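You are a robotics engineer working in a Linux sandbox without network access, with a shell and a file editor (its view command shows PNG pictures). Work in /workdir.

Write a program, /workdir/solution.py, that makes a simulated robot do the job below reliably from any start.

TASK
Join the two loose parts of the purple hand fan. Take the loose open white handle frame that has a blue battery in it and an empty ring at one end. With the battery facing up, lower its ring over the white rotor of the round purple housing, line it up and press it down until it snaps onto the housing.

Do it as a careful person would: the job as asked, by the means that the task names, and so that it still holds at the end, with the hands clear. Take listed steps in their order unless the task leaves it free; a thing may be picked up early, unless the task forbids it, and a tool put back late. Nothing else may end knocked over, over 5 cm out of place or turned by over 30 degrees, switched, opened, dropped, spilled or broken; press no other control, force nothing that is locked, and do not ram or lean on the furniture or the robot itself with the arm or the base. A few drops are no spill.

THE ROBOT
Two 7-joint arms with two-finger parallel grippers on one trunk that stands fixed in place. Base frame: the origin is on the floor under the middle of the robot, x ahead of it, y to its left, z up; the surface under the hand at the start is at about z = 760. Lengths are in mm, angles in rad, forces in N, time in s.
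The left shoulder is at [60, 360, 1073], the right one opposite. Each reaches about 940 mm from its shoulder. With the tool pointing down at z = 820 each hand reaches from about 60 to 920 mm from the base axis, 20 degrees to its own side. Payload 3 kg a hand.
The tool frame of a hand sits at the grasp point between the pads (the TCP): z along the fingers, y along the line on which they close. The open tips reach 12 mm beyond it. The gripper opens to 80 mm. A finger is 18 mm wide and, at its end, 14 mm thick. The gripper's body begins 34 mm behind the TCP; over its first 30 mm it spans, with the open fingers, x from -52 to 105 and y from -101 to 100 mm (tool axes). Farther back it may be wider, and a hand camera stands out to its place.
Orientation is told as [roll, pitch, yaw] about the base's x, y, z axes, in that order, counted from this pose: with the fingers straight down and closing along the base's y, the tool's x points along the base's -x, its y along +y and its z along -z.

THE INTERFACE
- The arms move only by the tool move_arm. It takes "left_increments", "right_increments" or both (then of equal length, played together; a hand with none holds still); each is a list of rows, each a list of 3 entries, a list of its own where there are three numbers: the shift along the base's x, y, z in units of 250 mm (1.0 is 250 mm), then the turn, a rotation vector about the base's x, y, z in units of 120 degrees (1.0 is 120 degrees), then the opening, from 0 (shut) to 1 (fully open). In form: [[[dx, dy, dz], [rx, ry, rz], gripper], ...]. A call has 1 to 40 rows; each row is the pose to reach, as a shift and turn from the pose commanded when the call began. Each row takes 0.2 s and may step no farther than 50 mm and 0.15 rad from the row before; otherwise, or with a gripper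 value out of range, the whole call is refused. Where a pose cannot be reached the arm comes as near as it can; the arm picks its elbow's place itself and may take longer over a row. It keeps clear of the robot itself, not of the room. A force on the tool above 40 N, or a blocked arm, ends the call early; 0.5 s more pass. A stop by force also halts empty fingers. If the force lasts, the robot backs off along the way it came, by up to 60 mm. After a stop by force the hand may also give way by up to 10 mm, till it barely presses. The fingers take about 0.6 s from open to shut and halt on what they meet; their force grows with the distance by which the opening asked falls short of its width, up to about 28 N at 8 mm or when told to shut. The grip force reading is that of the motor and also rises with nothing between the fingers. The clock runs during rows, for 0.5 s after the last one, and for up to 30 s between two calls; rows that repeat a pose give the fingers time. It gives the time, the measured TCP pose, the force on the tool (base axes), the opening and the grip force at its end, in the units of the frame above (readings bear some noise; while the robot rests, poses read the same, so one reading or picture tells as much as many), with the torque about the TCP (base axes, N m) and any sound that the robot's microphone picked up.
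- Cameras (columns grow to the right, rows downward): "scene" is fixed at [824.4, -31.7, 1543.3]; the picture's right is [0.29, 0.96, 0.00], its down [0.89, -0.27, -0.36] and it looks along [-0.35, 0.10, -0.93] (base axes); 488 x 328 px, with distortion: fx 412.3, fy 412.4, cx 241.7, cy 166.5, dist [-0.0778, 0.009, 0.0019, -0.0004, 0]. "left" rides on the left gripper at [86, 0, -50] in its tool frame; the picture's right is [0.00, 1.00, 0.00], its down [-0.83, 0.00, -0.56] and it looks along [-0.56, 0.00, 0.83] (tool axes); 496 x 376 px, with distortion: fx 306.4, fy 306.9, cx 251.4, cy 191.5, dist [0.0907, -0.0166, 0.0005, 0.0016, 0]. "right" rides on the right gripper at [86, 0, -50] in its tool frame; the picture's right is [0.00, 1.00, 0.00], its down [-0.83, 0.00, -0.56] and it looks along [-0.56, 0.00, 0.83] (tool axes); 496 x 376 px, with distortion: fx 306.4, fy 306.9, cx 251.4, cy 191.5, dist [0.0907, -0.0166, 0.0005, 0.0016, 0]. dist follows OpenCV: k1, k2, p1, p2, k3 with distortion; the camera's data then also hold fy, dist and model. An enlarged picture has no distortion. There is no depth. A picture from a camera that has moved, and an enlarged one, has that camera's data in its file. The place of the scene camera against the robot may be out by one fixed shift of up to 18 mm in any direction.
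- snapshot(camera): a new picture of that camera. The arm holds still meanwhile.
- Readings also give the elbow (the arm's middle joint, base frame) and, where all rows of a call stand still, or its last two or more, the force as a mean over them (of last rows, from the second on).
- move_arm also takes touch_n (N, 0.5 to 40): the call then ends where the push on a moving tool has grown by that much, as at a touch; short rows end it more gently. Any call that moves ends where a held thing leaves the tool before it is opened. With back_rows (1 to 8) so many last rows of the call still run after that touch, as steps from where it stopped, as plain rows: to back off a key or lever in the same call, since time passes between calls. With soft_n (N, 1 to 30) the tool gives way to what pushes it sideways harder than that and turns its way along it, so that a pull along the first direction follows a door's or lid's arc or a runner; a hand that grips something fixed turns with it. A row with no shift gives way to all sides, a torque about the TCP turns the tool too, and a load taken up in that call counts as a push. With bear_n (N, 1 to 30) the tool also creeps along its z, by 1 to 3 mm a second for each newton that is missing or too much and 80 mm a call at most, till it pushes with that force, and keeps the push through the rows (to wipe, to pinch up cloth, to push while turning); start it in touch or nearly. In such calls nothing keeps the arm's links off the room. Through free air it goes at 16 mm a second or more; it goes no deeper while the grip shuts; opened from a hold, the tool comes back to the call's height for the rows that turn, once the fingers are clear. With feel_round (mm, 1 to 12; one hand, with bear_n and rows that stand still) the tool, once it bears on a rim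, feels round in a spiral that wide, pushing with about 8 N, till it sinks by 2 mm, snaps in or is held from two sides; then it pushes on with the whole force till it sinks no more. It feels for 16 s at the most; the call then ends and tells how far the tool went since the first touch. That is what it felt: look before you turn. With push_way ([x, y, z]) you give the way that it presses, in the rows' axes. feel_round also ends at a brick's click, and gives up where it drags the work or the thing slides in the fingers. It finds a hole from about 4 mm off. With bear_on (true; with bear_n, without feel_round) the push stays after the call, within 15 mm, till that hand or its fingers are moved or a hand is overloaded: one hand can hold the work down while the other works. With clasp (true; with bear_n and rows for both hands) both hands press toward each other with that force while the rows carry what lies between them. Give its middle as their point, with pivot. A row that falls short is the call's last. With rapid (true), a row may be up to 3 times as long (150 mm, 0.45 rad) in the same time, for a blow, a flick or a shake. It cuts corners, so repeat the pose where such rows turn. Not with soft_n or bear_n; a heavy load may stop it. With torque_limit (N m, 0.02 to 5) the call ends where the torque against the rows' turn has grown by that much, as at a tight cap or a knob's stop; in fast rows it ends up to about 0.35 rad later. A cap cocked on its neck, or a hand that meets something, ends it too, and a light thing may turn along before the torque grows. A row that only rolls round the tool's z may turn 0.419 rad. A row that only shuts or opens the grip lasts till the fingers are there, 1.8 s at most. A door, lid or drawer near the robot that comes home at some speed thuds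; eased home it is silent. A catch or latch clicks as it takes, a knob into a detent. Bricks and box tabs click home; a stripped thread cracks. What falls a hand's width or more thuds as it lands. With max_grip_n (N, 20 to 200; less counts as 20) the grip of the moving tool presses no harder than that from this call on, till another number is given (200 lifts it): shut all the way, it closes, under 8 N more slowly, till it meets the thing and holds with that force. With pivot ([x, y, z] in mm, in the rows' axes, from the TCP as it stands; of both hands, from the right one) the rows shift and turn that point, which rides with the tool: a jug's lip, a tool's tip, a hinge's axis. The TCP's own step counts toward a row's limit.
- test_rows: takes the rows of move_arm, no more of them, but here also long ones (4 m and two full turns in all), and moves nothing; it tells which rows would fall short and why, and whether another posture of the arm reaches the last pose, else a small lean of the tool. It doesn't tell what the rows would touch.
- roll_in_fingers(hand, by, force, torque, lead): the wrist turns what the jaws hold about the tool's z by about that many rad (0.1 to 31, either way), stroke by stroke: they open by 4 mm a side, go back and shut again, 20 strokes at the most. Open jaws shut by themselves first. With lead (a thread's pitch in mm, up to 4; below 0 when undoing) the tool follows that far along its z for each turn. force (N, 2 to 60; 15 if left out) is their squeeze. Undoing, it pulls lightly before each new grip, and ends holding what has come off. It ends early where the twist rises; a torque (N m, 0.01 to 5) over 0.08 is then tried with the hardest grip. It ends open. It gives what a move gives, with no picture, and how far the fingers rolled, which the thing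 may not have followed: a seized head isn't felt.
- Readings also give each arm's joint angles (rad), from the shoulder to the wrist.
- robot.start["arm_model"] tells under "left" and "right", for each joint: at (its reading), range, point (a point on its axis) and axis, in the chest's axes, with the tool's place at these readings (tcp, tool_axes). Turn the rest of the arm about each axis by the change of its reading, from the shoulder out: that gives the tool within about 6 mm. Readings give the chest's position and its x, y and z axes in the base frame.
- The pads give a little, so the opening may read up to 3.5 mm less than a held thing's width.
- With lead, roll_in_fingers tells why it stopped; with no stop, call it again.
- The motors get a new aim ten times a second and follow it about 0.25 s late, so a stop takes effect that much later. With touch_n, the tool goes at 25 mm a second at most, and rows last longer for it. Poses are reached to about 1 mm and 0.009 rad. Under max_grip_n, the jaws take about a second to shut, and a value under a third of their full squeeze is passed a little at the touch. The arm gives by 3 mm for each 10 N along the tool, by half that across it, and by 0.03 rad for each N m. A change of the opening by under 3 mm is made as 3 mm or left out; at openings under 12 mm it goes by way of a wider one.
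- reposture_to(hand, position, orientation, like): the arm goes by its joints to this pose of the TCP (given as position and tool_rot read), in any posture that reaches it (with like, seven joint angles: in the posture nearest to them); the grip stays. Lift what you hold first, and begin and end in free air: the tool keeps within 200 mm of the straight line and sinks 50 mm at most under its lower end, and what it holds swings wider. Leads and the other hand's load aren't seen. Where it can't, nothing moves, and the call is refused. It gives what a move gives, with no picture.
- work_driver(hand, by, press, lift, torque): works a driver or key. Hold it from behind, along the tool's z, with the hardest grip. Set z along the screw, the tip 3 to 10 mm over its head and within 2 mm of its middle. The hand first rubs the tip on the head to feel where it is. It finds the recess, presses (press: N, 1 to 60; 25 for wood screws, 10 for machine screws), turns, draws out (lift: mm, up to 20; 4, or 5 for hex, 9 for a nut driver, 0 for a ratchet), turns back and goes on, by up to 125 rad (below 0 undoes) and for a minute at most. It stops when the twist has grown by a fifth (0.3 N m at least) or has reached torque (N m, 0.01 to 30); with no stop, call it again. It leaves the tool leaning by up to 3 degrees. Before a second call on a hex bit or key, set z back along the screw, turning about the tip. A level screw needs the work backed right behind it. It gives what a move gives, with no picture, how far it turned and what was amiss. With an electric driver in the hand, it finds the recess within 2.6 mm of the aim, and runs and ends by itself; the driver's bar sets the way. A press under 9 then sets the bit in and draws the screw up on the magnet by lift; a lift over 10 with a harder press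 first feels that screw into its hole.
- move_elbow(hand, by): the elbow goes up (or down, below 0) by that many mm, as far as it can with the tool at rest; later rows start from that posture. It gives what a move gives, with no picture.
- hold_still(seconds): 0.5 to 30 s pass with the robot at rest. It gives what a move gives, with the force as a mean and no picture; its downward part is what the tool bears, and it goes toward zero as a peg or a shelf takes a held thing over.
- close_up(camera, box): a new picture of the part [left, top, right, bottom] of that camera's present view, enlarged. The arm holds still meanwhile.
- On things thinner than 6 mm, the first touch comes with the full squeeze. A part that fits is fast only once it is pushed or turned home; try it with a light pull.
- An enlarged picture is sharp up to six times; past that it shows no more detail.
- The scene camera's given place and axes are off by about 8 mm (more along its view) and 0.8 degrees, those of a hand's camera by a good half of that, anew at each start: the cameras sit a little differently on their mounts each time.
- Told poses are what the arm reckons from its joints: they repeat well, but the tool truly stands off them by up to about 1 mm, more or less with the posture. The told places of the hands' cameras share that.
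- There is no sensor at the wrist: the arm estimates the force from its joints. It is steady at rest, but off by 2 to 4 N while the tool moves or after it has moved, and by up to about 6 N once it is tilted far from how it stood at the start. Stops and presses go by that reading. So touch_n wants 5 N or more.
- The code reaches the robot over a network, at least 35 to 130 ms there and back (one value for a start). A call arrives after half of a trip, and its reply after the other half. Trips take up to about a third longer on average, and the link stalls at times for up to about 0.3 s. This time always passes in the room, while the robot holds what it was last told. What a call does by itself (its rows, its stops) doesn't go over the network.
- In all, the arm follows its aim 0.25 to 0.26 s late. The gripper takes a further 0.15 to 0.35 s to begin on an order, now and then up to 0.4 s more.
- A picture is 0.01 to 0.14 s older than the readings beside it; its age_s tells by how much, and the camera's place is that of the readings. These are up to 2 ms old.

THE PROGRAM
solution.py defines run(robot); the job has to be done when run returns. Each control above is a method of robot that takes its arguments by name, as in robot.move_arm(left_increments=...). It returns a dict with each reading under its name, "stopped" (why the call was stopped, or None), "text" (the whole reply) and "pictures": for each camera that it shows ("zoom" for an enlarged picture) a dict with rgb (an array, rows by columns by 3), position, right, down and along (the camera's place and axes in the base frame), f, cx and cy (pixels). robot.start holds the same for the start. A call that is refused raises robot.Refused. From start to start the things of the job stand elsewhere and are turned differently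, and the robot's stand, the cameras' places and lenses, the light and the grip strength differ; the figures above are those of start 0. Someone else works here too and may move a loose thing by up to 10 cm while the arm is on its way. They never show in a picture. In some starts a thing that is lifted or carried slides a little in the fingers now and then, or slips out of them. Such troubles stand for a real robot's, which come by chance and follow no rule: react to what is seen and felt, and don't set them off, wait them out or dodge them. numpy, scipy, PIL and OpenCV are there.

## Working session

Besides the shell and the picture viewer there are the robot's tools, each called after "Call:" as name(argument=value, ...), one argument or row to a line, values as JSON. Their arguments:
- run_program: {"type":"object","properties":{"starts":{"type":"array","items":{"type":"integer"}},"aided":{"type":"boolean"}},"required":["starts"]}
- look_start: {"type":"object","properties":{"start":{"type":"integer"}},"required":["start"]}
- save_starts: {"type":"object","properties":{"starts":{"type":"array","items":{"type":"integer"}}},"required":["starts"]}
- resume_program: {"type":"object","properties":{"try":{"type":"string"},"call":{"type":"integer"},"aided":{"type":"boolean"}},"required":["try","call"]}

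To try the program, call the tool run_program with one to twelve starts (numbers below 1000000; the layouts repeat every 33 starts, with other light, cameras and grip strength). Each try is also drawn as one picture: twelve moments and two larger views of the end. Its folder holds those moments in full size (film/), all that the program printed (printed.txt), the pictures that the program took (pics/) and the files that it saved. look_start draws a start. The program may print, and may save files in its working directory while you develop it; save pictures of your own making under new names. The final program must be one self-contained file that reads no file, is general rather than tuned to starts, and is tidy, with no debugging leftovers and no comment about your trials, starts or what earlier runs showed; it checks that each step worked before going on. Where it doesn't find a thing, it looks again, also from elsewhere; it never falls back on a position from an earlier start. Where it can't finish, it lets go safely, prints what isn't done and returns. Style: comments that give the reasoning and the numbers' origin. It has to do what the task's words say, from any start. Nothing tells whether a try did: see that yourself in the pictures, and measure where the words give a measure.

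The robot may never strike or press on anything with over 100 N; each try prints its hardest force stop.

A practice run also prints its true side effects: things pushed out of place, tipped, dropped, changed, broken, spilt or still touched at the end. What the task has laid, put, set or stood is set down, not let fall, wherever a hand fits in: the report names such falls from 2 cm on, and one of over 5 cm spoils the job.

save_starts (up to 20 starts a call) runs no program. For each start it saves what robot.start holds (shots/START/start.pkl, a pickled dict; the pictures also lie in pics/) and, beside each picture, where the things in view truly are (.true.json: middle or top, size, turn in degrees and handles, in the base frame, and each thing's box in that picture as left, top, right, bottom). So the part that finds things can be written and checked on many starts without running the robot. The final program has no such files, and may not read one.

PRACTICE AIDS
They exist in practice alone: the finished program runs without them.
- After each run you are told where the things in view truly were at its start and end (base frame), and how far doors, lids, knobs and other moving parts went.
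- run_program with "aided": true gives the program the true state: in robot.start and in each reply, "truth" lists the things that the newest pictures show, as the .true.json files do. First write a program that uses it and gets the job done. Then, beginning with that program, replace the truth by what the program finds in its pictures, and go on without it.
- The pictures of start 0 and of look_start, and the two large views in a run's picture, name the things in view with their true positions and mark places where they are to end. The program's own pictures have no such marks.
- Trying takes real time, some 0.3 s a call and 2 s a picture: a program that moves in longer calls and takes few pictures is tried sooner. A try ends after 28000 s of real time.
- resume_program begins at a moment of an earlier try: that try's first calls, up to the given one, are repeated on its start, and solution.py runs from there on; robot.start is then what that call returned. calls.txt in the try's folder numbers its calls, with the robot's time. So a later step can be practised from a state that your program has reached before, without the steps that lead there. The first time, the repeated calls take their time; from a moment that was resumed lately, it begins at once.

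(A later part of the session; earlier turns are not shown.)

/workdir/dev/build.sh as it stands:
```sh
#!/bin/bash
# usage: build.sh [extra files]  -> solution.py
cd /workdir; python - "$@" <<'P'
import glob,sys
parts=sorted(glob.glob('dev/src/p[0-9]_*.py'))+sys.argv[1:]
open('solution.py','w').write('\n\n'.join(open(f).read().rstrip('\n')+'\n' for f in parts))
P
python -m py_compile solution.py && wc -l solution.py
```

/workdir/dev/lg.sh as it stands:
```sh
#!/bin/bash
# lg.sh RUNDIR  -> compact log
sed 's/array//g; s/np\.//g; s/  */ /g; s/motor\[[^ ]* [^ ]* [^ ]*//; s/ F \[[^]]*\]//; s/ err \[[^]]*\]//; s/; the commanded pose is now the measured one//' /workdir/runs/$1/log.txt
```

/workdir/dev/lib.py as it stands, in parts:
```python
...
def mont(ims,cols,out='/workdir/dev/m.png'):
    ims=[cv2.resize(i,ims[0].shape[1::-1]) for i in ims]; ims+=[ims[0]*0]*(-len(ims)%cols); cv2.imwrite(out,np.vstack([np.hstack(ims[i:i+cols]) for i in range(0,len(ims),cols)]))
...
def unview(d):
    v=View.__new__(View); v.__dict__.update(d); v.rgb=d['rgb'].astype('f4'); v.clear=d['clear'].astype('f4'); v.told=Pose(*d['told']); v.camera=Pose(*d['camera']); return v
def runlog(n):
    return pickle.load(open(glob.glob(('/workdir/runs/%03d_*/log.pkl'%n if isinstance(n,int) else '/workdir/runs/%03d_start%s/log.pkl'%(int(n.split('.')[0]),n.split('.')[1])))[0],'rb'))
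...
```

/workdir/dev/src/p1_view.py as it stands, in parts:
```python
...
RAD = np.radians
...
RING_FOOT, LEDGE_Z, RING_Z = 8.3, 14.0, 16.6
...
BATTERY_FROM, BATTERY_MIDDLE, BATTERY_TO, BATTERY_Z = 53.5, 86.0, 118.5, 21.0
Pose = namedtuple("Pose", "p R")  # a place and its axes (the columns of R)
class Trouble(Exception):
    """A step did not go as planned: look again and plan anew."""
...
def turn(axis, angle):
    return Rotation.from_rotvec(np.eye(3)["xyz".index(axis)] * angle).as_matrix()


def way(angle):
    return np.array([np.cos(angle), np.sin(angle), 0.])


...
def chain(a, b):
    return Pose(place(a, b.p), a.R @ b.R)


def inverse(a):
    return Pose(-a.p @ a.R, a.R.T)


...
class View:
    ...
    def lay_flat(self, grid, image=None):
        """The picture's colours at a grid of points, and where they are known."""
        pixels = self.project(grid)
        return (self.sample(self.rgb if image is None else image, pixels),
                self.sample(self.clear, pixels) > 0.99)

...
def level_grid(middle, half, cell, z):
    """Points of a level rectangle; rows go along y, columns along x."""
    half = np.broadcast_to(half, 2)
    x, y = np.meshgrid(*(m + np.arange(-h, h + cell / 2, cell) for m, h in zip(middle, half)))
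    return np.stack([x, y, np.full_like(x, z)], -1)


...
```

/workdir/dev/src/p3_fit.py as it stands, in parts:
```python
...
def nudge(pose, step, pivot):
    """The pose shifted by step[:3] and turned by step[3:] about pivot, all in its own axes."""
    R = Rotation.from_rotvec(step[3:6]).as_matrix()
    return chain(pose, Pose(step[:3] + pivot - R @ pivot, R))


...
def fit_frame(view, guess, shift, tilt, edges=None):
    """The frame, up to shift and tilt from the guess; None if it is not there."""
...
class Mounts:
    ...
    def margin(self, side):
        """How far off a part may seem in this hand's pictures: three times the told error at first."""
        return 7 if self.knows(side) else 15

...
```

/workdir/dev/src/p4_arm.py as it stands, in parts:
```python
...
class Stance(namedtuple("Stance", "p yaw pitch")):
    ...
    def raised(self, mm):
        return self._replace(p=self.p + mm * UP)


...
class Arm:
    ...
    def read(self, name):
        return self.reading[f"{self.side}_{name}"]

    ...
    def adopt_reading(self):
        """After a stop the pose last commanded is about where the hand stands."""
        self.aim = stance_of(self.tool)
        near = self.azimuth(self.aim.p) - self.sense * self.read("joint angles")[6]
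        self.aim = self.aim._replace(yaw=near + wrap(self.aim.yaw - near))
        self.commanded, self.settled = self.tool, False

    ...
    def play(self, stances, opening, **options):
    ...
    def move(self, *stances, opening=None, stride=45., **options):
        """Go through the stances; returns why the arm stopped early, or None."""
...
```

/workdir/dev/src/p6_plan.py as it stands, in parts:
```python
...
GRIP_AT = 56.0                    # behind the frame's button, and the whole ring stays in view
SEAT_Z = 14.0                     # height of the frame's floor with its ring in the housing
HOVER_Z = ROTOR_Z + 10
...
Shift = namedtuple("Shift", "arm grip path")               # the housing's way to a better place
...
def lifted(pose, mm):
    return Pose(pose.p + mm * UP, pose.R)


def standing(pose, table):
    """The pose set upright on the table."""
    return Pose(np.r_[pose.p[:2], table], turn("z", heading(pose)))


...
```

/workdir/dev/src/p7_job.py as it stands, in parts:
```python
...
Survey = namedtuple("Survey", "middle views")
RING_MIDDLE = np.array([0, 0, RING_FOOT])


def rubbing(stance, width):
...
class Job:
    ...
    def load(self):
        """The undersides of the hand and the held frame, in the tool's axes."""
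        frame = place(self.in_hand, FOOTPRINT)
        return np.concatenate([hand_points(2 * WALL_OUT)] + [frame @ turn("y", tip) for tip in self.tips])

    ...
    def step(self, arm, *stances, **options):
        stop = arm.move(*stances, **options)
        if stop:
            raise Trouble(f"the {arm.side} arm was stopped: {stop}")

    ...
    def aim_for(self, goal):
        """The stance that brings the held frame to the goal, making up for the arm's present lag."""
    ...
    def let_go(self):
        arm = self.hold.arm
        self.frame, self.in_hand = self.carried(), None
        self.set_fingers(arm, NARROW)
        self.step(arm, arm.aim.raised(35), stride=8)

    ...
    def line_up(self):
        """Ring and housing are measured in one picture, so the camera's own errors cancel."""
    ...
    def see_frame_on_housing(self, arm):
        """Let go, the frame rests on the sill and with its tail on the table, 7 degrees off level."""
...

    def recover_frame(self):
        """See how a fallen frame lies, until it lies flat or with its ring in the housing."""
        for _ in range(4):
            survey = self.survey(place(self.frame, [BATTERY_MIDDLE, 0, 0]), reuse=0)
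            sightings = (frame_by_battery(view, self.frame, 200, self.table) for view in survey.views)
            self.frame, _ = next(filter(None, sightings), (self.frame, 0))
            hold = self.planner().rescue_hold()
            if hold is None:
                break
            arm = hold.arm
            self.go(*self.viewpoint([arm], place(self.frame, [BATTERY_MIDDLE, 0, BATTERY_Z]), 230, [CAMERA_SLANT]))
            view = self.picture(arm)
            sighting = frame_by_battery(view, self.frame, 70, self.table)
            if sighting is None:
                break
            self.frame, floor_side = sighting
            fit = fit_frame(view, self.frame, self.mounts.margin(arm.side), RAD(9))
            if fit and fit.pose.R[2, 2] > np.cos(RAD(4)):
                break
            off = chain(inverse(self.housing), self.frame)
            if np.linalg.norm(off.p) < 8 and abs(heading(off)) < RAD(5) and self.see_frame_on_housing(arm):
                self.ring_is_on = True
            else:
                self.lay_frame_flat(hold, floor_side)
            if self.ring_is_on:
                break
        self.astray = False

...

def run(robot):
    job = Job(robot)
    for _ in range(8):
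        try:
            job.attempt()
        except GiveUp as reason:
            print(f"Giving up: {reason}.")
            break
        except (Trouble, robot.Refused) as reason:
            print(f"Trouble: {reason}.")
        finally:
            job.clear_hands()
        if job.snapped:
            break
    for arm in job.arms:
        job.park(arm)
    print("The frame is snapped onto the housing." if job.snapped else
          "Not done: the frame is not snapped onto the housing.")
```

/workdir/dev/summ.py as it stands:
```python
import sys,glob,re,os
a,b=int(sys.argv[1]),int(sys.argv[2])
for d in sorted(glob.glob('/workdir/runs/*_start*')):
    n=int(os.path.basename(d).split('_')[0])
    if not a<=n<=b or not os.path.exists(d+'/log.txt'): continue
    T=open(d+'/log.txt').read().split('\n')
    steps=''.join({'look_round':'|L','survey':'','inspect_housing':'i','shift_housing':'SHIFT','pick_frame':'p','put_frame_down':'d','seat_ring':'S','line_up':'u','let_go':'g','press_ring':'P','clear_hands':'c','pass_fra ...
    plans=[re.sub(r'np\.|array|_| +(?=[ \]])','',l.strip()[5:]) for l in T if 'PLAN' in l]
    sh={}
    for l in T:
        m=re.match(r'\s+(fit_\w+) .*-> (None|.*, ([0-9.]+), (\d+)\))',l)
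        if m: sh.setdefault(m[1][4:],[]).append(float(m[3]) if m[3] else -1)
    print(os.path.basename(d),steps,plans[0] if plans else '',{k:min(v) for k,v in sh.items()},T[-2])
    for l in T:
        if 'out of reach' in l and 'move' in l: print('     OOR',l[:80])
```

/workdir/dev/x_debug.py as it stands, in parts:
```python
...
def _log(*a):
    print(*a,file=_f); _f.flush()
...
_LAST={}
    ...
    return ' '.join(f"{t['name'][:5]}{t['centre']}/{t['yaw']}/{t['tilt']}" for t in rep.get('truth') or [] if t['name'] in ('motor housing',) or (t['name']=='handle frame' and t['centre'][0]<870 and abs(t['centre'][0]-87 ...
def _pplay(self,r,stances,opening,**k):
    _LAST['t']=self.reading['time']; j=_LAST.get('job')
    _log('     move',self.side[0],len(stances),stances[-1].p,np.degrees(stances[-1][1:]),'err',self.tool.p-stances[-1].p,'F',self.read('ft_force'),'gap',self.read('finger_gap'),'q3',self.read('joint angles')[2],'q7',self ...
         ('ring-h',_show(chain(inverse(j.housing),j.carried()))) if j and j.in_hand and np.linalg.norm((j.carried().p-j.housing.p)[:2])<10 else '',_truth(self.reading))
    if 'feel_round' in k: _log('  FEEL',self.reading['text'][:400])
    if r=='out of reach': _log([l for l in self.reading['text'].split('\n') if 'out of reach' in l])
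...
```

```bash
cd /workdir; python dev/summ.py 29 29; dev/lg.sh 029_start69 | cut -c1-200 | grep -v "^ move . [0-9]* .*1070" | sed -n 15,110p
```

```text
029_start66 |LiSHIFTiipuSgPvvc (7.7, 'right', 0, True, ('left', ([-9.58, -1.68, 0.]), 20, 0)) room 72 {'housing': 0.87, 'frame': 0.8, 'held_frame': 0.81} end t 131.0 cpu 19
029_start67 |LiSHIFTiRELAYpdc|R|Lipc|R|LipuSgPvvc (21.0, 'right', 0, False, ('right', ([ -5.63, -13.71, 0.]), 20, 0)) room 72 {'housing': 0.93, 'frame': 0.65, 'held_frame': 0.88} end t 292.3 cpu 66
029_start68 |LiSHIFTiRELAYpdgpuSgPvvc (23.7, 'right', 0, False, ('right', ([-21.65, -0.71, 0.]), 50, 0)) room 72 {'housing': 0.92, 'frame': 0.87, 'held_frame': 0.89} end t 169.0 cpu 30
029_start69 |LiRELAYpdc|R|Lipc|R|LipuSgPvvc (17.5, 'right', -13, False, None) room 0 {'housing': 0.89, 'frame': 0.78, 'held_frame': 0.72} end t 241.5 cpu 54
029_start70 |LiSHIFTipuSgPvvc (10.4, 'left', 7, True, ('right', ([7.41, 6.29, 0.]), 20, 0)) room 72 {'housing': 0.89, 'frame': 0.85, 'held_frame': 0.78} end t 146.7 cpu 24
029_start71 |LiRELAYpdgpuSgPvvc (12.0, 'right', 0, False, None) room 0 {'housing': 0.86, 'frame': 0.82, 'held_frame': 0.74} end t 139.9 cpu 29
029_start72 |LiSHIFTipuSgPvvc (8.6, 'right', 0, True, ('right', ([-12.65, -7.07, 0.]), 30, 0)) room 72 {'housing': 0.9, 'frame': 0.9, 'held_frame': 0.84} end t 108.6 cpu 15
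029_start73 |LiRELAYpdc|R|LiSHIFTipc|R|LipuSgPvvc (13.7, 'right', 0, False, None) room 0 {'housing': 0.93, 'frame': 0.75, 'held_frame': 0.92} end t 282.4 cpu 49
029_start74 |LiRELAYpdgpuSgPvvc (13.3, 'right', 0, False, None) room 0 {'housing': 0.86, 'frame': 0.75, 'held_frame': 0.84} end t 147.8 cpu 27
029_start75 |Lipc|R|Lipc|R|LipuSgPvvc (0.0, 'right', 0, True, None) room 0 {'housing': 0.88, 'frame': 0.8, 'held_frame': 0.86} end t 169.4 cpu 30
029_start76 |LipuSgPvvc (4.3, 'left', 7, True, None) room 0 {'housing': 0.9, 'frame': 0.86, 'held_frame': 0.81} end t 110.4 cpu 21
029_start77 |LiRELAYpdgpuSgPvvc (12.0, 'right', 0, False, None) room 0 {'housing': 0.89, 'frame': 0.73, 'held_frame': 0.87} end t 140.8 cpu 33
 PLAN (17.5, 'right', -13, False, None) room 0
pass_frame_on t 34.0 cpu 16
 REST (([ 762. , -233. , 759.71, 0. , 0. , 136. ]), 'left', 20, 84)
pick_frame t 34.0 cpu 17
 move r 20 [ 627.67 -438.35 1039.8 ] [22.5 0. ] gap 80.0 q3 0.222 q7 -0.506 
 move r 7 [ 576.83 -548.01 1029.71] [-20. 0.] gap 80.0 q3 0.089 q7 0.005 
 move l 20 [737.89 106.02 922.5 ] [-118.75 0. ] gap 80.0 q3 0.262 q7 -1.607  handl[828.0, -22.0, 771.0]/-135.0/0
 move l 9 [791.58 -41.37 886.67] [-165. 34.14] gap 80.0 q3 0.098 q7 -1.822  handl[828.0, -22.0, 771.0]/-135.0/0
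 move l 15 [801.58 0.35 852.56] [-224. 20.] gap 80.0 q3 0.555 q7 -3.267  handl[828.0, -22.0, 771.0]/-135.0/0
 fit_frame guess [862. -58. 759.71 0. 0. 136. ] -> (([863.84, -56.7 , 758.73, -0.01, -0.08, 135.51]), 0.93, 266)
 fit_frame guess [862. -58. 759.71 0. 0. 136. ] -> (([865.33, -57.26, 758.89, -0. , -0.08, 135.47]), 0.78, 250)
 learn [864.09 -58.48 759.65 0. 0. 135.49] L [ 1.64 0.23 -0.78 -0. 0.04 0. ] R [-0.28 1.62 -7.94 -0.04 -0. 0. ] table 759.65
 move l 3 [804.18 0.4 807.51] [-224.51 20. ] gap 46.0 q3 0.536 q7 -3.286  handl[828.0, -22.0, 771.0]/-135.0/0
 move l 6 [804.18 0.4 777.51] [-224.51 20. ] gap 46.0 q3 0.524 q7 -3.295  handl[828.0, -22.0, 771.0]/-135.0/0
 move l 5 [804.18 0.4 777.51] [-224.51 20. ] gap 33.2 q3 0.524 q7 -3.293  handl[827.0, -23.0, 771.0]/-134.0/0
put_frame_down t 73.5 cpu 27
carry t 73.5 cpu 27
 move l 19 [ 701.58 -174.65 791.74] [-224. 20.] gap 0.0 q3 0.471 q7 -2.976 stopped in row 19 (left hand): the held thing left the tool  handl[724.0, -196.0, 770.0]/-136.0/0
clear_hands t 78.3 cpu 27
 move l 7 [ 701.6 -175. 869.65] [-223.81 19.88] gap 0.0 q3 0.51 q7 -2.974  handl[724.0, -196.0, 771.0]/-136.0/0
recover_frame t 80.2 cpu 27
survey t 80.2 cpu 27
 move l 20 [637.38 197.24 995.68] [-98.32 0. ] gap 79.6 q3 0.243 q7 -1.386 
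 move l 18 [ 576.83 548.21 1029.65] [20. 0.] gap 79.6 q3 -0.126 q7 -0.007 
 battery (([ 757. , -233.44, 759.65, 0. , 0. , 133.83]), -1)
 move r 11 [ 576.83 -548.01 1029.65] [-20. 0.] gap 80.0 q3 0.028 q7 -0.005 
 move l 19 [ 708.6 -129.76 921.02] [75. 34.14] gap 79.6 q3 0.218 q7 1.607  handl[724.0, -196.0, 771.0]/-136.0/0
 battery (([ 759.75, -232.21, 759.65, 0. , 0. , 135. ]), -1)
 fit_frame guess [ 759.75 -232.21 759.65 0. 0. 135. ] -> (([ 760.11, -232.77, 760.51, 0.21, -0.39, 134.86]), 0.9, 266)
look_round t 103.0 cpu 31
survey t 103.0 cpu 31
 move l 20 [ 576.83 548.21 1029.65] [20. 0.] gap 79.6 q3 -0.147 q7 -0.003 
inspect_housing t 116.8 cpu 31
 move r 8 [ 777.46 -134.74 861.01] [-90. 34.14] gap 80.0 q3 0.358 q7 1.44  handl[724.0, -196.0, 771.0]/-136.0/0
 fit_housing guess [777.46 -91.63 759.65 0. 0. 0. ] -> (([778.47, -92.23, 759.4 , 0. , 0.01, 46.37]), 0.93, 196)
 move r 20 [777.46 -99.99 871.27] [31.15 0. ] gap 80.0 q3 0.391 q7 -0.044  handl[724.0, -196.0, 771.0]/-136.0/0
 move r 10 [777.46 -83.11 872.06] [90. 10.] gap 80.0 q3 0.438 q7 -0.963  handl[724.0, -196.0, 771.0]/-136.0/0
 fit_housing guess [778.47 -92.23 759.4 0. 0.01 46.37] -> (([777.9 , -92.2 , 759.67, -0.02, -0.02, 46.45]), 0.97, 196)
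 learn [778.19 -92.2 759.61 0. 0. 46.41] L [ 1.63 0.22 -0.74 -0. 0.04 0. ] R [-0.42 1.6 -7.96 -0.04 -0.01 0. ] table 759.61
survey t 126.8 cpu 31
 move r 7 [ 724.4 -153.74 1069.99] [90. 34.14] gap 80.0 q3 0.374 q7 -0.993  handl[724.0, -196.0, 771.0]/-136.0/0
 move r 3 [ 696.45 -206.84 1069.99] [90. 34.14] gap 80.0 q3 0.384 q7 -0.981  handl[724.0, -196.0, 771.0]/-136.0/0
 move r 3 [ 671.3 -125.8 1069.99] [90. 34.14] gap 80.0 q3 0.407 q7 -0.888  handl[724.0, -196.0, 771.0]/-136.0/0
survey t 131.6 cpu 32
survey t 131.6 cpu 32
survey t 131.6 cpu 36
 move r 18 [ 846.66 -124.44 1069.99] [150. 34.14] gap 80.0 q3 0.377 q7 -1.902  handl[724.0, -196.0, 771.0]/-136.0/0
 move r 3 [ 818.18 -177.25 1069.99] [150. 34.14] gap 80.0 q3 0.421 q7 -1.868  handl[724.0, -196.0, 771.0]/-136.0/0
 move r 3 [ 793.85 -95.96 1069.99] [150. 34.14] gap 80.0 q3 0.424 q7 -1.772  handl[724.0, -196.0, 771.0]/-136.0/0
 PLAN (4.3, 'right', -7, True, None) room 0
pick_frame t 143.4 cpu 43
 move r 8 [ 721.5 -192.57 851.12] [134. 5.] gap 80.0 q3 0.473 q7 -1.754  handl[724.0, -196.0, 771.0]/-136.0/0
 fit_frame guess [ 760.4 -232.86 759.61 0. 0. 134. ] -> (([ 759.93, -233.74, 759.51, -0. , -0.06, 134.16]), 0.89, 266)
 learn [ 759.94 -233.75 759.61 0. 0. 134.16] L [ 1.63 0.22 -0.73 -0. 0.04 0. ] R [-0.42 1.62 -7.98 -0.03 -0.01 0. ] table 759.61
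 move r 3 [ 720.93 -193.58 806.11] [134.16 -7. ] gap 46.0 q3 0.539 q7 -1.902  handl[724.0, -196.0, 771.0]/-136.0/0
 move r 6 [ 720.93 -193.58 776.11] [134.16 -7. ] gap 46.0 q3 0.515 q7 -1.897  handl[724.0, -196.0, 771.0]/-136.0/0
 move r 5 [ 720.93 -193.58 776.11] [134.16 -7. ] gap 33.2 q3 0.515 q7 -1.897  handl[725.0, -196.0, 771.0]/-136.0/0
carry t 159.0 cpu 44
 move r 17 [816.87 -51.72 831.12] [46.41 -7. ] gap 0.0 q3 0.452 q7 -1.398 stopped in row 8 (right hand): the held thing left the tool thud  handl[749.0, -175.0, 771.0]/-156.0/0
clear_hands t 161.0 cpu 44
 move r 4 [ 754.5 -144.5 869.61] [103.99 -6.88] gap 0.0 q3 0.473 q7 -1.403  handl[749.0, -175.0, 771.0]/-156.0/0
recover_frame t 162.3 cpu 44
survey t 162.3 cpu 44
 move r 7 [ 725.72 -78.1 1069.99] [120. 34.14] gap 80.0 q3 0.304 q7 -1.309  handl[749.0, -175.0, 771.0]/-156.0/0
 move r 3 [ 703.19 -133.71 1069.99] [120. 34.14] gap 80.0 q3 0.298 q7 -1.306  handl[749.0, -175.0, 771.0]/-156.0/0
 move r 3 [ 670.12 -55.57 1069.99] [120. 34.14] gap 80.0 q3 0.333 q7 -1.215  handl[749.0, -175.0, 771.0]/-156.0/0
 battery (([ 771.69, -219.69, 759.61, 0. , 0. , 114.62]), 1)
 move r 6 [ 714.3 -104.18 920.97] [120. 34.14] gap 80.0 q3 0.251 q7 -1.126  handl[749.0, -175.0, 771.0]/-156.0/0
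 battery (([ 770.19, -221.42, 759.61, 0. , 0. , 114.44]), 1)
 fit_frame guess [ 770.19 -221.42 759.61 0. 0. 114.44] -> (([ 770.63, -222.21, 759.16, -0.06, -0.59, 114.51]), 0.92, 266)
look_round t 168.6 cpu 47
survey t 168.6 cpu 47
 move r 6 [ 756.63 -54.87 1069.99] [120. 34.14] gap 80.0 q3 0.264 q7 -1.374  handl[749.0, -175.0, 771.0]/-156.0/0
 move r 3 [ 734.78 -110.75 1069.99] [120. 34.14] gap 80.0 q3 0.271 q7 -1.34  handl[749.0, -175.0, 771.0]/-156.0/0
 move r 3 [ 700.75 -33.02 1069.99] [120. 34.14] gap 80.0 q3 0.293 q7 -1.26  handl[749.0, -175.0, 771.0]/-156.0/0
inspect_housing t 176.0 cpu 48
 move r 8 [758.63 -52.87 860.97] [120. 34.14] gap 80.0 q3 0.237 q7 -1.161  handl[749.0, -175.0, 771.0]/-156.0/0
 fit_housing guess [780.19 -90.2 759.61 0. 0. 0. ] -> (([778.24, -92.39, 759.16, 0. , 0.01, 46.47]), 0.96, 196)
 move r 17 [771.96 -92.41 872.01] [195. 10.] gap 80.0 q3 0.696 q7 -2.663  handl[749.0, -175.0, 771.0]/-156.0/0
 fit_housing guess [778.24 -92.39 759.16 0. 0.01 46.47] -> (([778.37, -91.94, 759.57, 0.05, 0.01, 46.48]), 0.96, 192)
 learn [778.26 -92.14 759.65 0. 0. 46.47] L [ 1.63 0.23 -0.78 -0. 0.04 0. ] R [-0.42 1.66 -8.08 -0.04 -0. 0. ] table 759.65
survey t 183.1 cpu 48
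survey t 183.1 cpu 48
survey t 183.1 cpu 48
 PLAN (4.4, 'right', -7, True, None) room 0
pick_frame t 183.1 cpu 51
 move r 15 [ 749.41 -169.05 851.16] [114. 5.] gap 80.0 q3 0.443 q7 -1.422  handl[749.0, -175.0, 771.0]/-156.0/0
 fit_frame guess [ 772.19 -220.2 759.65 0. 0. 114. ] -> (([ 769.64, -222.41, 759.46, 0. , -0.05, 114.3 ]), 0.89, 266)
 learn [ 769.65 -222.43 759.65 0. 0. 114.31] L [ 1.63 0.23 -0.77 -0. 0.04 0. ] R [-0.42 1.7 -8.09 -0.03 -0. 0. ] table 759.65
 move r 3 [ 746.6 -171.4 806.15] [114.31 -7. ] gap 46.0 q3 0.525 q7 -1.562  handl[749.0, -175.0, 771.0]/-156.0/0
 move r 6 [ 746.6 -171.4 776.15] [114.31 -7. ] gap 46.0 q3 0.504 q7 -1.56  handl[749.0, -175.0, 771.0]/-156.0/0
 move r 5 [ 746.6 -171.4 776.15] [114.31 -7. ] gap 33.2 q3 0.504 q7 -1.56  handl[749.0, -175.0, 771.0]/-156.0/0
carry t 195.2 cpu 52
 move r 15 [816.89 -51.72 831.16] [46.47 -7. ] gap 33.2 q3 0.264 q7 -0.368 ('ring-h', ([-0.57, -0.23, 55.34, -0.23, -0.06, -0.09]))  handl[814.0, -55.0, 826.0]/137.0/0
lower_ring t 198.8 cpu 52
line_up t 198.8 cpu 52
```

View /workdir/runs/029_start69/film.png

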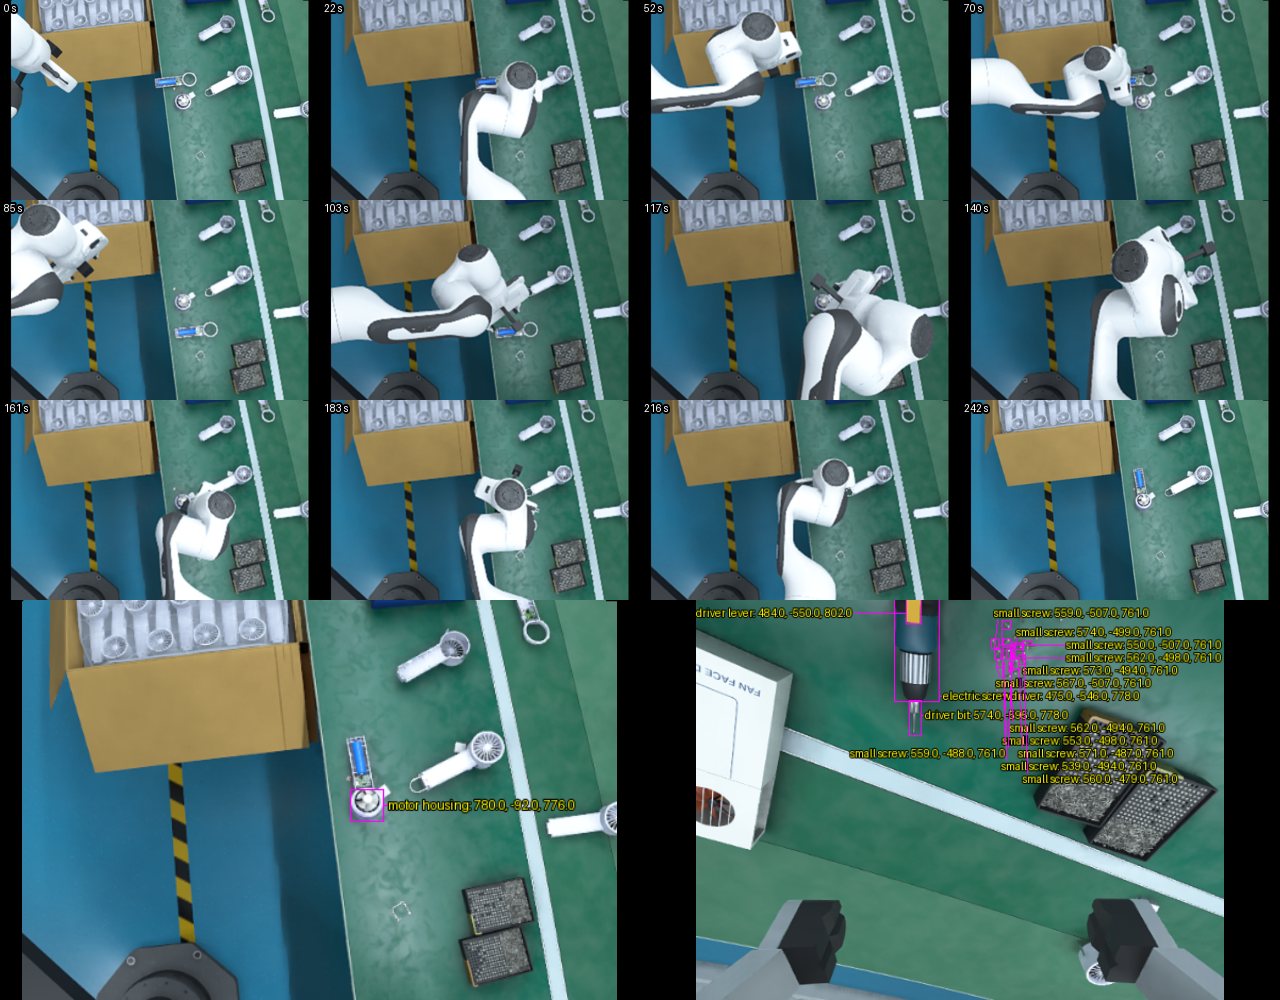

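```bash
cd /workdir && dev/lg.sh 029_start69 | cut -c1-200 | sed -n '1,16p;120,160p'; cat dev/lib.py; cat dev/t_fits.py
```

```text
look_round t None cpu 0
survey t None cpu 1
 move l 9 [ 576.83 548.21 1030. ] [20. 0.] gap 80.0 q3 -0.22 q7 -0.007 
 move r 18 [ 774. -123.11 1070.38] [-90. 34.14] gap 80.0 q3 0.255 q7 1.613  handl[828.0, -22.0, 771.0]/-135.0/0
 move r 3 [ 747.09 -176.74 1070.38] [-90. 34.14] gap 80.0 q3 0.248 q7 1.506  handl[828.0, -22.0, 771.0]/-135.0/0
 move r 3 [ 720.38 -96.2 1070.38] [-90. 34.14] gap 80.0 q3 0.279 q7 1.599  handl[828.0, -22.0, 771.0]/-135.0/0
inspect_housing t 9.7 cpu 1
 move r 8 [ 778. -131.11 861.36] [-90. 34.14] gap 80.0 q3 0.246 q7 1.403  handl[828.0, -22.0, 771.0]/-135.0/0
 fit_housing guess [778. -88. 760. 0. 0. 0.] -> (([779.72, -89.9 , 751.15, 0.01, 0.01, 45.28]), 0.89, 196)
 move r 20 [776.58 -98.11 871.55] [35.36 0. ] gap 80.0 q3 0.316 q7 -0.141  handl[828.0, -22.0, 771.0]/-135.0/0
 move r 11 [775.8 -79.77 872.4 ] [105. 10.] gap 80.0 q3 0.401 q7 -1.203  handl[828.0, -22.0, 771.0]/-135.0/0
 fit_housing guess [779.72 -89.9 751.15 0.01 0.01 45.28] -> (([778.74, -90.15, 751.98, -0.01, -0.02, 45.22]), 0.96, 196)
 learn [779.46 -91.63 759.71 0. 0. 45.25] L [0. 0. 0. 0. 0. 0.] R [-0.28 1.63 -8. -0.04 -0. 0. ] table 759.71
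survey t 24.6 cpu 8
survey t 24.6 cpu 8
survey t 24.6 cpu 8
 move r 15 [816.89 -51.72 831.16] [46.47 -7. ] gap 33.2 q3 0.264 q7 -0.368 ('ring-h', ([-0.57, -0.23, 55.34, -0.23, -0.06, -0.09]))  handl[814.0, -55.0, 826.0]/137.0/0
lower_ring t 198.8 cpu 52
line_up t 198.8 cpu 52
 fit_held_frame guess [778.04 -92.71 814.99 -0.23 -0.06 46.39] -> (([777.46, -92.99, 814.98, -0.22, 0.29, 46.38]), 0.94, 173)
 fit_housing guess [778.26 -92.14 759.65 0. 0. 46.47] -> (([777.95, -92.36, 759.42, -0.02, 0. , 46.02]), 0.9, 89)
 move r 3 [817.61 -51.42 825.11] [46.11 -7.29] gap 33.2 q3 0.262 q7 -0.363 ('ring-h', ([ 0.45, 0.01, 48.94, -0.1 , -0.11, -0.14]))  handl[815.0, -55.0, 820.0]/136.0/1
 move r 6 [817.23 -51.64 804.06] [46.26 -7.18] gap 33.2 q3 0.257 q7 -0.367 ('ring-h', ([ 0.02, 0.16, 27.44, -0.1 , -0.11, -0.14]))  handl[815.0, -55.0, 798.0]/136.0/1
 move r 2 [817.26 -51.66 799.52] [46.4 -7.07] gap 33.2 q3 0.257 q7 -0.374 ('ring-h', ([-0.08, 0.61, 24.03, -0.1 , 0.29, 0.26]))  handl[814.0, -54.0, 795.0]/136.0/0
 move r 2 [817.89 -52.27 795.77] [46.14 -7.35] gap 33.2 q3 0.255 q7 -0.367 ('ring-h', ([-0.16, 0.06, 20.42, -0.1 , -0.23, -0.26]))  handl[814.0, -55.0, 791.0]/136.0/1
seat_ring t 203.8 cpu 52
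 move r 7 [817.92 -51.99 788.12] [46.39 -7.13] gap 33.2 q3 0.253 q7 -0.375 ('ring-h', ([ 0.07, -1.21, 16.65, -0.22, 0.4 , 0.13]))  handl[815.0, -55.0, 787.0]/136.0/0
 fit_held_frame guess [778.87 -93.16 776.29 -0.22 0.4 46.15] -> (([778.3 , -92.83, 777.24, -0.32, 0.71, 46.15]), 0.78, 175)
 move r 4 [817.56 -51.78 784.23] [46.27 -7.84] gap 33.2 q3 0.257 q7 -0.377 ('ring-h', ([-0.37, 0.24, 12.46, 0.02, -0.04, 0.06]))  handl[815.0, -55.0, 783.0]/136.0/2
 move r 16 [817.56 -51.78 784.23] [46.27 -7.84] gap 33.2 q3 0.257 q7 -0.379 ('ring-h', ([-0.14, -0.39, 11.54, -0.09, -0.15, 0.16]))  handl[815.0, -56.0, 783.0]/136.0/3
 fit_held_frame guess [778.14 -92.74 771.19 -0.09 -0.15 46.18] -> (([777.82, -93.32, 774.75, -0.25, 2.98, 46.18]), 0.72, 165)
let_go t 210.8 cpu 53
 move r 5 [817.56 -51.78 784.23] [46.27 -7.84] gap 46.4 q3 0.257 q7 -0.379  handl[815.0, -55.0, 780.0]/137.0/7
 move r 6 [817.56 -51.78 819.23] [46.27 -7.84] gap 46.4 q3 0.262 q7 -0.372  handl[815.0, -55.0, 780.0]/137.0/7
press_ring t 215.9 cpu 53
see_frame_on_housing t 215.9 cpu 53
 move r 17 [771.74 -39.13 871.64] [120. 34.14] gap 80.0 q3 0.113 q7 -1.236  handl[815.0, -55.0, 780.0]/137.0/7
 fit_frame guess [778.11 -92.21 777.24 -0. 7. 46.02] -> (([778.57, -92.91, 775.21, 2.24, 4.3 , 46.86]), 0.94, 186)
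 move r 16 [779.23 -92.68 827.25] [46.86 0. ] gap 46.0 q3 0.188 q7 -0.38  handl[815.0, -55.0, 780.0]/137.0/7
 move r 3 [779.23 -92.68 811.25] [46.86 0. ] gap 46.0 q3 0.185 q7 -0.38  handl[815.0, -55.0, 780.0]/137.0/7
 move r 20 [779.23 -92.68 781.68] [46.86 0. ] gap 46.0 q3 0.18 q7 -0.379 stopped in row 17 (right hand): the force on the tool changed by as much as was asked; the commanded pose now lies on the row's
 move r 5 [779.23 -92.68 832.25] [46.86 0. ] gap 46.0 q3 0.185 q7 -0.379  handl[817.0, -54.0, 781.0]/136.0/7
see_frame_on_housing t 231.1 cpu 53
 move r 16 [772.78 -39.22 871.64] [120. 34.14] gap 80.0 q3 0.094 q7 -1.257  handl[817.0, -54.0, 781.0]/136.0/7
 fit_frame guess [779.38 -92.52 777.24 0. 7. 46.86] -> (([780.27, -91.76, 777.11, 0.43, 5.84, 46.39]), 0.91, 186)
clear_hands t 234.9 cpu 54
 move r 20 [ 616.02 -446.25 1015.65] [8. 0.] gap 80.0 q3 -0.024 q7 -0.305 
 move r 5 [ 576.83 -548.01 1029.65] [-20. 0.] gap 80.0 q3 -0.131 q7 -0.012 
end t 241.5 cpu 54
import json,glob,os,sys,numpy as np,cv2
for f in sorted(glob.glob('/workdir/dev/src/p[1-6]_*.py')): exec(open(f).read())
np.set_printoptions(precision=2,suppress=True,linewidth=200)
def load(path):
    c=json.load(open(path+'.json')); c['rgb']=cv2.imread(path+'.png')[...,::-1].copy()
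    for k in ('position','right','down','along','dist'):
        if k in c: c[k]=np.array(c[k],float)
    return c
MOUNT_R=np.array([[0,1,0],[-.8277,0,-.5613],[-.5613,0,.8277]]).T
def tool_of(v):
    R=v.told.R@MOUNT_R.T; return Pose(v.told.p-R@[86,0,-50],R)
def draw(v,pose,edges,S=2,col=(0,0,255),im=None):
    if im is None:
        im=cv2.resize((v.rgb[...,::-1]*(0.4+0.6*v.clear[...,None])).astype('u1'),None,fx=S,fy=S,interpolation=cv2.INTER_CUBIC)
    for p in v.project(place(pose,edges[:,0])): cv2.circle(im,tuple(np.round((p+.5)*S-.5).astype(int).tolist()),1 if S>1 else 0,col,-1)
    return im
def mont(ims,cols,out='/workdir/dev/m.png'):
    ims=[cv2.resize(i,ims[0].shape[1::-1]) for i in ims]; ims+=[ims[0]*0]*(-len(ims)%cols); cv2.imwrite(out,np.vstack([np.hstack(ims[i:i+cols]) for i in range(0,len(ims),cols)]))
def show(P): return np.r_[P.p,np.degrees(Rotation.from_matrix(P.R).as_euler('xyz'))]
import pickle
def unview(d):
    v=View.__new__(View); v.__dict__.update(d); v.rgb=d['rgb'].astype('f4'); v.clear=d['clear'].astype('f4'); v.told=Pose(*d['told']); v.camera=Pose(*d['camera']); return v
def runlog(n):
    return pickle.load(open(glob.glob(('/workdir/runs/%03d_*/log.pkl'%n if isinstance(n,int) else '/workdir/runs/%03d_start%s/log.pkl'%(int(n.split('.')[0]),n.split('.')[1])))[0],'rb'))
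from collections import namedtuple
Survey = namedtuple("Survey", "middle views parts")
class FakeRobot:
    def __init__(s,n): s.start=pickle.load(open('/workdir/shots/%d/start.pkl'%n,'rb'))
def unplan(e):
    _,sv,table,h,f,home=e
    return [[unview(x) for x in vs] for vs in sv],table,Pose(*h),f and Pose(*f),Pose(*home)
def mapim(M,sv,h,f,S=2,box=(450,1050,-600,600)):
    rgb=np.zeros(M.grid.shape,'f4')
    for s in sv:
        a,k=s[0].lay_flat(M.grid); rgb[k]=a[k]
    hm=cv2.applyColorMap(np.clip(M.heights*3.5,0,255).astype('u1'),cv2.COLORMAP_JET)
    hm[(M.heights<7)]=60; hm[(M.heights<7)&M.bare]=(0,110,0); hm[(M.inside==0)&(M.heights<7)]=0
    ph=M.parts(h,f)>0; hm[ph&~ndimage.binary_erosion(ph)]=255
    r0,c0=M.cells(np.array([box[0],box[2],0.])); r1,c1=M.cells(np.array([box[1],box[3],0.]))
    cr=lambda a: cv2.resize(np.ascontiguousarray(a[r0:r1,c0:c1].transpose(1,0,2)),None,fx=S,fy=S,interpolation=cv2.INTER_NEAREST)
    return np.vstack([cr(rgb[...,::-1].astype('u1')),cr(hm)])
exec(open('dev/lib.py').read())
n=sys.argv[1]; L=runlog(n)
idx=[int(a) for a in sys.argv[2:]]
if not idx:
    for i,e in enumerate(L): print(i,e[0],'' if e[0]=='plan' else e[4] and (show(Pose(*e[4][0])),round(float(e[4][1]),2),e[4][2]))
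ims=[]
for i in idx:
    name,d,g,a,r=L[i]; v=unview(d); E={'fit_housing':HOUSING_EDGES,'fit_frame':FRAME_EDGES,'fit_held_frame':RING_EDGES}[name]
    S=2 if len(idx)<=2 else 1
    im=draw(v,Pose(*g),E,S,(255,0,0))
    if r: im=draw(v,Pose(*r[0]),E,S,(0,0,255),im)
    cv2.putText(im,str(i),(4,16),0,.5,(0,255,255)); ims.append(im)
if ims: mont(ims,min(len(ims),3))
```

```bash
cd /workdir && cat > dev/t_rot.py <<'E'
exec(open('dev/lib.py').read())
L=runlog(sys.argv[1]); ims=[]
for i,e in enumerate(L):
    if e[0]=='fit_housing' and e[4]:
        v=unview(e[1]); p=Pose(*e[4][0]).p
        g=level_grid(p,45,0.3,p[2]+35); im=v.lay_flat(g)[0][...,::-1].astype('u1').copy(); cv2.putText(im,str(i),(4,16),0,.5,(0,255,255)); ims.append(im)
mont(ims,4)
E
python dev/t_rot.py 29.69
```

```text
(no output)
```

View /workdir/dev/m.png

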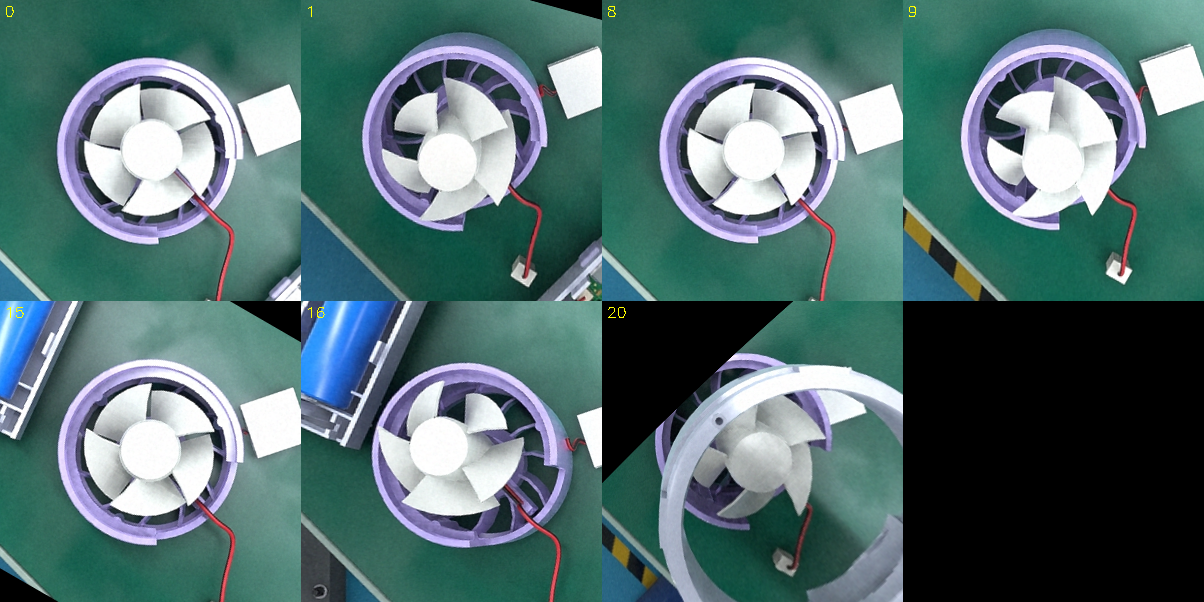

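```bash
cd /workdir && cat > dev/t_moved.py <<'E'
import glob,re,os,json,sys,numpy as np
for d in sorted(glob.glob('/workdir/runs/*_start*')):
    if int(os.path.basename(d)[:3])<int(sys.argv[1]) or not os.path.exists(d+'/log.txt'): continue
    n=int(d.split('start')[1]); T=open(d+'/log.txt').read().split('\n')
    tr={}
    for f in glob.glob('/workdir/shots/%d/pics/*.true.json'%(n%33))+glob.glob('/workdir/shots/%d/pics/*.true.json'%(n%33+33)):
        J=json.load(open(f)); J=J if isinstance(J,list) else J.get('things',J)
        for t in J:
            if t['name']=='motor housing': tr['h']=t['centre']
    fr=[]
    for l in T:
        if l.startswith('carry'): break
        m=re.search(r'handl\[([^\]]*)\]',l)
        if m and m[1] not in fr and float(m[1].split(',')[2])<775: fr.append(m[1])
    h=[np.array([float(x) for x in re.search(r'learn \[([^\]]*)\]',l)[1].split()]) for l in T if l.strip().startswith('learn')]
    dh=np.linalg.norm(h[0][:2]-tr['h'][:2]) if h and 'h' in tr else -1
    P=np.array([[float(x) for x in s.split(',')] for s in fr]) if fr else np.zeros((1,3))
    df=np.ptp(P,axis=0).max()
    if dh>4 or df>4 or dh<0: print(os.path.basename(d),round(dh,1),fr)
print('done')
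E
python dev/t_moved.py 15; ls runs | wc -l; ls runs/029_start69; head -c 600 runs/029_start69/calls.txt
```

```text
017_start9 -1 ['757.0, -22.0, 771.0']
done
84
calls.txt
film
film.png
log.pkl
log.txt
pics
printed.txt
solution.py
1 3.1 s move_arm
2 7.3 s move_arm
3 7.3 s snapshot
4 8.5 s move_arm
5 8.5 s snapshot
6 9.7 s move_arm
7 9.7 s snapshot
8 12.0 s move_arm
9 12.1 s close_up
10 21.9 s move_arm
11 24.6 s move_arm
12 24.6 s close_up
13 30.7 s move_arm
14 30.7 s snapshot
15 32.6 s move_arm
16 32.7 s snapshot
17 34.0 s move_arm
18 34.0 s snapshot
19 45.4 s move_arm
20 47.4 s move_arm
21 52.0 s move_arm
22 54.3 s move_arm
23 54.3 s snapshot
24 57.9 s move_arm
25 57.9 s snapshot
26 69.7 s move_arm
27 71.6 s move_arm
28 73.5 s move_arm
29 78.3 s move_arm
30 80.2 s move_arm
31 84.9 s move_arm
32 89.0 s move_arm
33 92.5 
```

```bash
cd /workdir && cp -r dev/src dev/src_ctx6 && python - <<'E'
p='dev/src/p7_job.py'; s=open(p).read()
old=s[s.index('def run(robot):'):]
new='''def run(robot):
    job = Job(robot)

    def try_to(step, *arguments):
        try:
            step(*arguments)
        except (Trouble, robot.Refused) as reason:
            print(f"Trouble: {reason}.")

    try:
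        for _ in range(ATTEMPTS):
            try_to(job.attempt)
            try_to(job.clear_hands)
            if job.snapped:
                break
    except GiveUp as reason:
        print(f"Giving up: {reason}.")
        try_to(job.clear_hands)
    for arm in job.arms:
        try_to(job.park, arm)
    print("The frame is snapped onto the housing." if job.snapped else
          "Not done: the frame is not snapped onto the housing.")
'''
s=s.replace(old,new)
s=s.replace('''RING_MIDDLE = np.array([0, 0, RING_FOOT])
''','''RING_MIDDLE = np.array([0, 0, RING_FOOT])
ATTEMPTS = 10
''')
old=s[s.index('            fit = fit_frame(view, self.frame, self.mounts.margin(arm.side), RAD(9))'):s.index('            off = chain(inverse(self.housing), self.frame)\n            if np.linalg.norm(off.p) < 8')]
new='''            if self.lies_flat(view):
                break
'''
s=s.replace(old,new)
s=s.replace('''    def recover_frame(self):''','''    def lies_flat(self, view):
        """Whether the frame lies flat where its battery was seen, its ring at either end."""
        for pose in (self.frame, nudge(self.frame, np.array([0, 0, 0, 0, 0, np.pi]), BATTERY_MIDDLE * way(0))):
            fit = fit_frame(view, pose, self.mounts.margin(view.side), RAD(9))
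            if fit:
                self.frame = standing(fit.pose, self.table)
                return fit.pose.R[2, 2] > np.cos(RAD(4))
        return False

    def recover_frame(self):''')
open(p,'w').write(s)
p='dev/x_debug.py'; s=open(p).read()
s=s.replace('''def _pplay(self,r,stances,opening,**k):
''','''def _cool(rep):
    j=_LAST.get('job')
    if j and j.housing:
        for t in rep.get('truth') or []:
            if t['name']=='cooling plate' and np.linalg.norm((np.array(t['centre'])-j.housing.p)[:2])<62:
                v=(tuple(t['centre']),t['yaw'],t['tilt'])
                if v!=_LAST.get('cool'): _LAST['cool']=v; _log('   COOLER',v)
def _pplay(self,r,stances,opening,**k):
    _cool(self.reading)
''')
open(p,'w').write(s)
E
cat > dev/x_exp.py <<'E'
# ---- EXPERIMENTS (dev only): faults put in on purpose, chosen by layout
import json as _json, os as _os
_EXP=_json.load(open('/workdir/dev/exp.json'))
_E={'done':False}
def _which(robot):
    import glob
    me=np.r_[robot.start['left_position'],robot.start['right_position']]
    for k,v in _EXP.items():
        st=_pk.load(open('/workdir/shots/%s/start.pkl'%k,'rb'))
        if np.abs(np.r_[st['left_position'],st['right_position']]-me).max()<0.5: return v
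def _once(kind):
    if _E['kind']==kind and not _E['done']:
        _E['done']=True; _log('EXPERIMENT',kind,_E['args']); return True
def _off(P,a): return Pose(P.p+[a[0],a[1],0],turn('z',RAD(a[2]))@P.R)
_pf=Job.pick_frame
def _pick(self,hold):
    if _once('frame_moved'): self.frame=_off(self.frame,_E['args'])
    _pf(self,hold)
    if _E['kind']=='housing_moved' and hold.at==GRIP_AT and _once('housing_moved'): self.housing=_off(self.housing,_E['args'])
Job.pick_frame=_pick
_sh=Job.shift_housing
def _shift(self,shift):
    if _once('housing_moved_shift'):
        a=_E['args']; self.housing=_off(self.housing,a); d=np.array([a[0],a[1],0])
        shift=Shift(shift.arm,shift.grip._replace(p=shift.grip.p+d),[s._replace(p=s.p+d) for s in shift.path])
    _sh(self,shift)
Job.shift_housing=_shift
_lr=Job.lower_ring
def _lower(self):
    arm=self.hold.arm
    if _once('drop'):
        a=_E['args']; self.line_up()
        self.step(arm,self.aim_for(chain(lifted(self.housing,HOVER_Z),Pose(np.array([a[0],a[1],0.]),turn('z',RAD(a[2]))))))
        arm.play([arm.aim]*5,60.); arm.play([arm.aim]*5,0.)
        raise Trouble('dropped on purpose')
    _lr(self)
Job.lower_ring=_lower
_cy=Job.carry
def _carry(self,goal):
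    arm=self.hold.arm
    if _once('side'):
        a=_E['args']; self.step(arm,arm.aim.raised(a[1]))
        ax=way(arm.aim.yaw)*a[0]/120
        rows=[[[0,0,0],list(ax*k/10),0] for k in range(1,11)]+[[[0,0,0],list(ax),.9]]*5
        self.robot.move_arm(**{arm.side+'_increments':rows})
        arm.reading=self.robot.move_arm(**{arm.side+'_increments':[[[0,0,.1],[0,0,0],.9]]+[[[0,0,.2],list(-ax*k/10),0] for k in range(1,11)]+[[[0,0,.2],list(-ax),0]]*2})
        arm.adopt_reading(); arm.opening=0.
        raise Trouble('dropped on purpose')
    _cy(self,goal)
Job.carry=_carry
_sr=Job.seat_ring
def _seat(self):
    arm=self.hold.arm
    if _once('misseat'):
        a=_E['args']; self.ring_is_on=True
        goal=lambda z: self.aim_for(chain(lifted(self.housing,z),Pose(np.array([a[0],a[1],0.]),turn('z',RAD(a[2])))))
        arm.move(goal(SEAT_Z+6),stride=2); arm.move(goal(SEAT_Z+2),stride=1.5,touch_n=10)
        return self.let_go()
    _sr(self)
Job.seat_ring=_seat
_pr=Job.press_ring
def _press(self):
    if _once('nopress'):
        self.see_frame_on_housing(self.hold.arm); return
    _pr(self)
Job.press_ring=_press
_run2=run
def run(robot):
    v=_which(robot); _E['kind'],_E['args']=v[0],v[1:]; _run2(robot)
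E
cat > dev/exp.json <<'E'
{"23":["frame_moved",-70,50,20],"20":["housing_moved",40,60,20],"27":["drop",0,0,0],"10":["drop",12,18,0],"32":["drop",-60,0,0],"29":["housing_moved_shift",50,-50,15],
"7":["misseat",2.5,0,0],"8":["misseat",0,2.5,0],"9":["misseat",0,0,8],"11":["nopress"],"12":["side",60,60],"5":["frame_moved",-40,-60,160]}
E
dev/build.sh dev/x_debug.py dev/x_exp.py
```

```text
1784 solution.py
```

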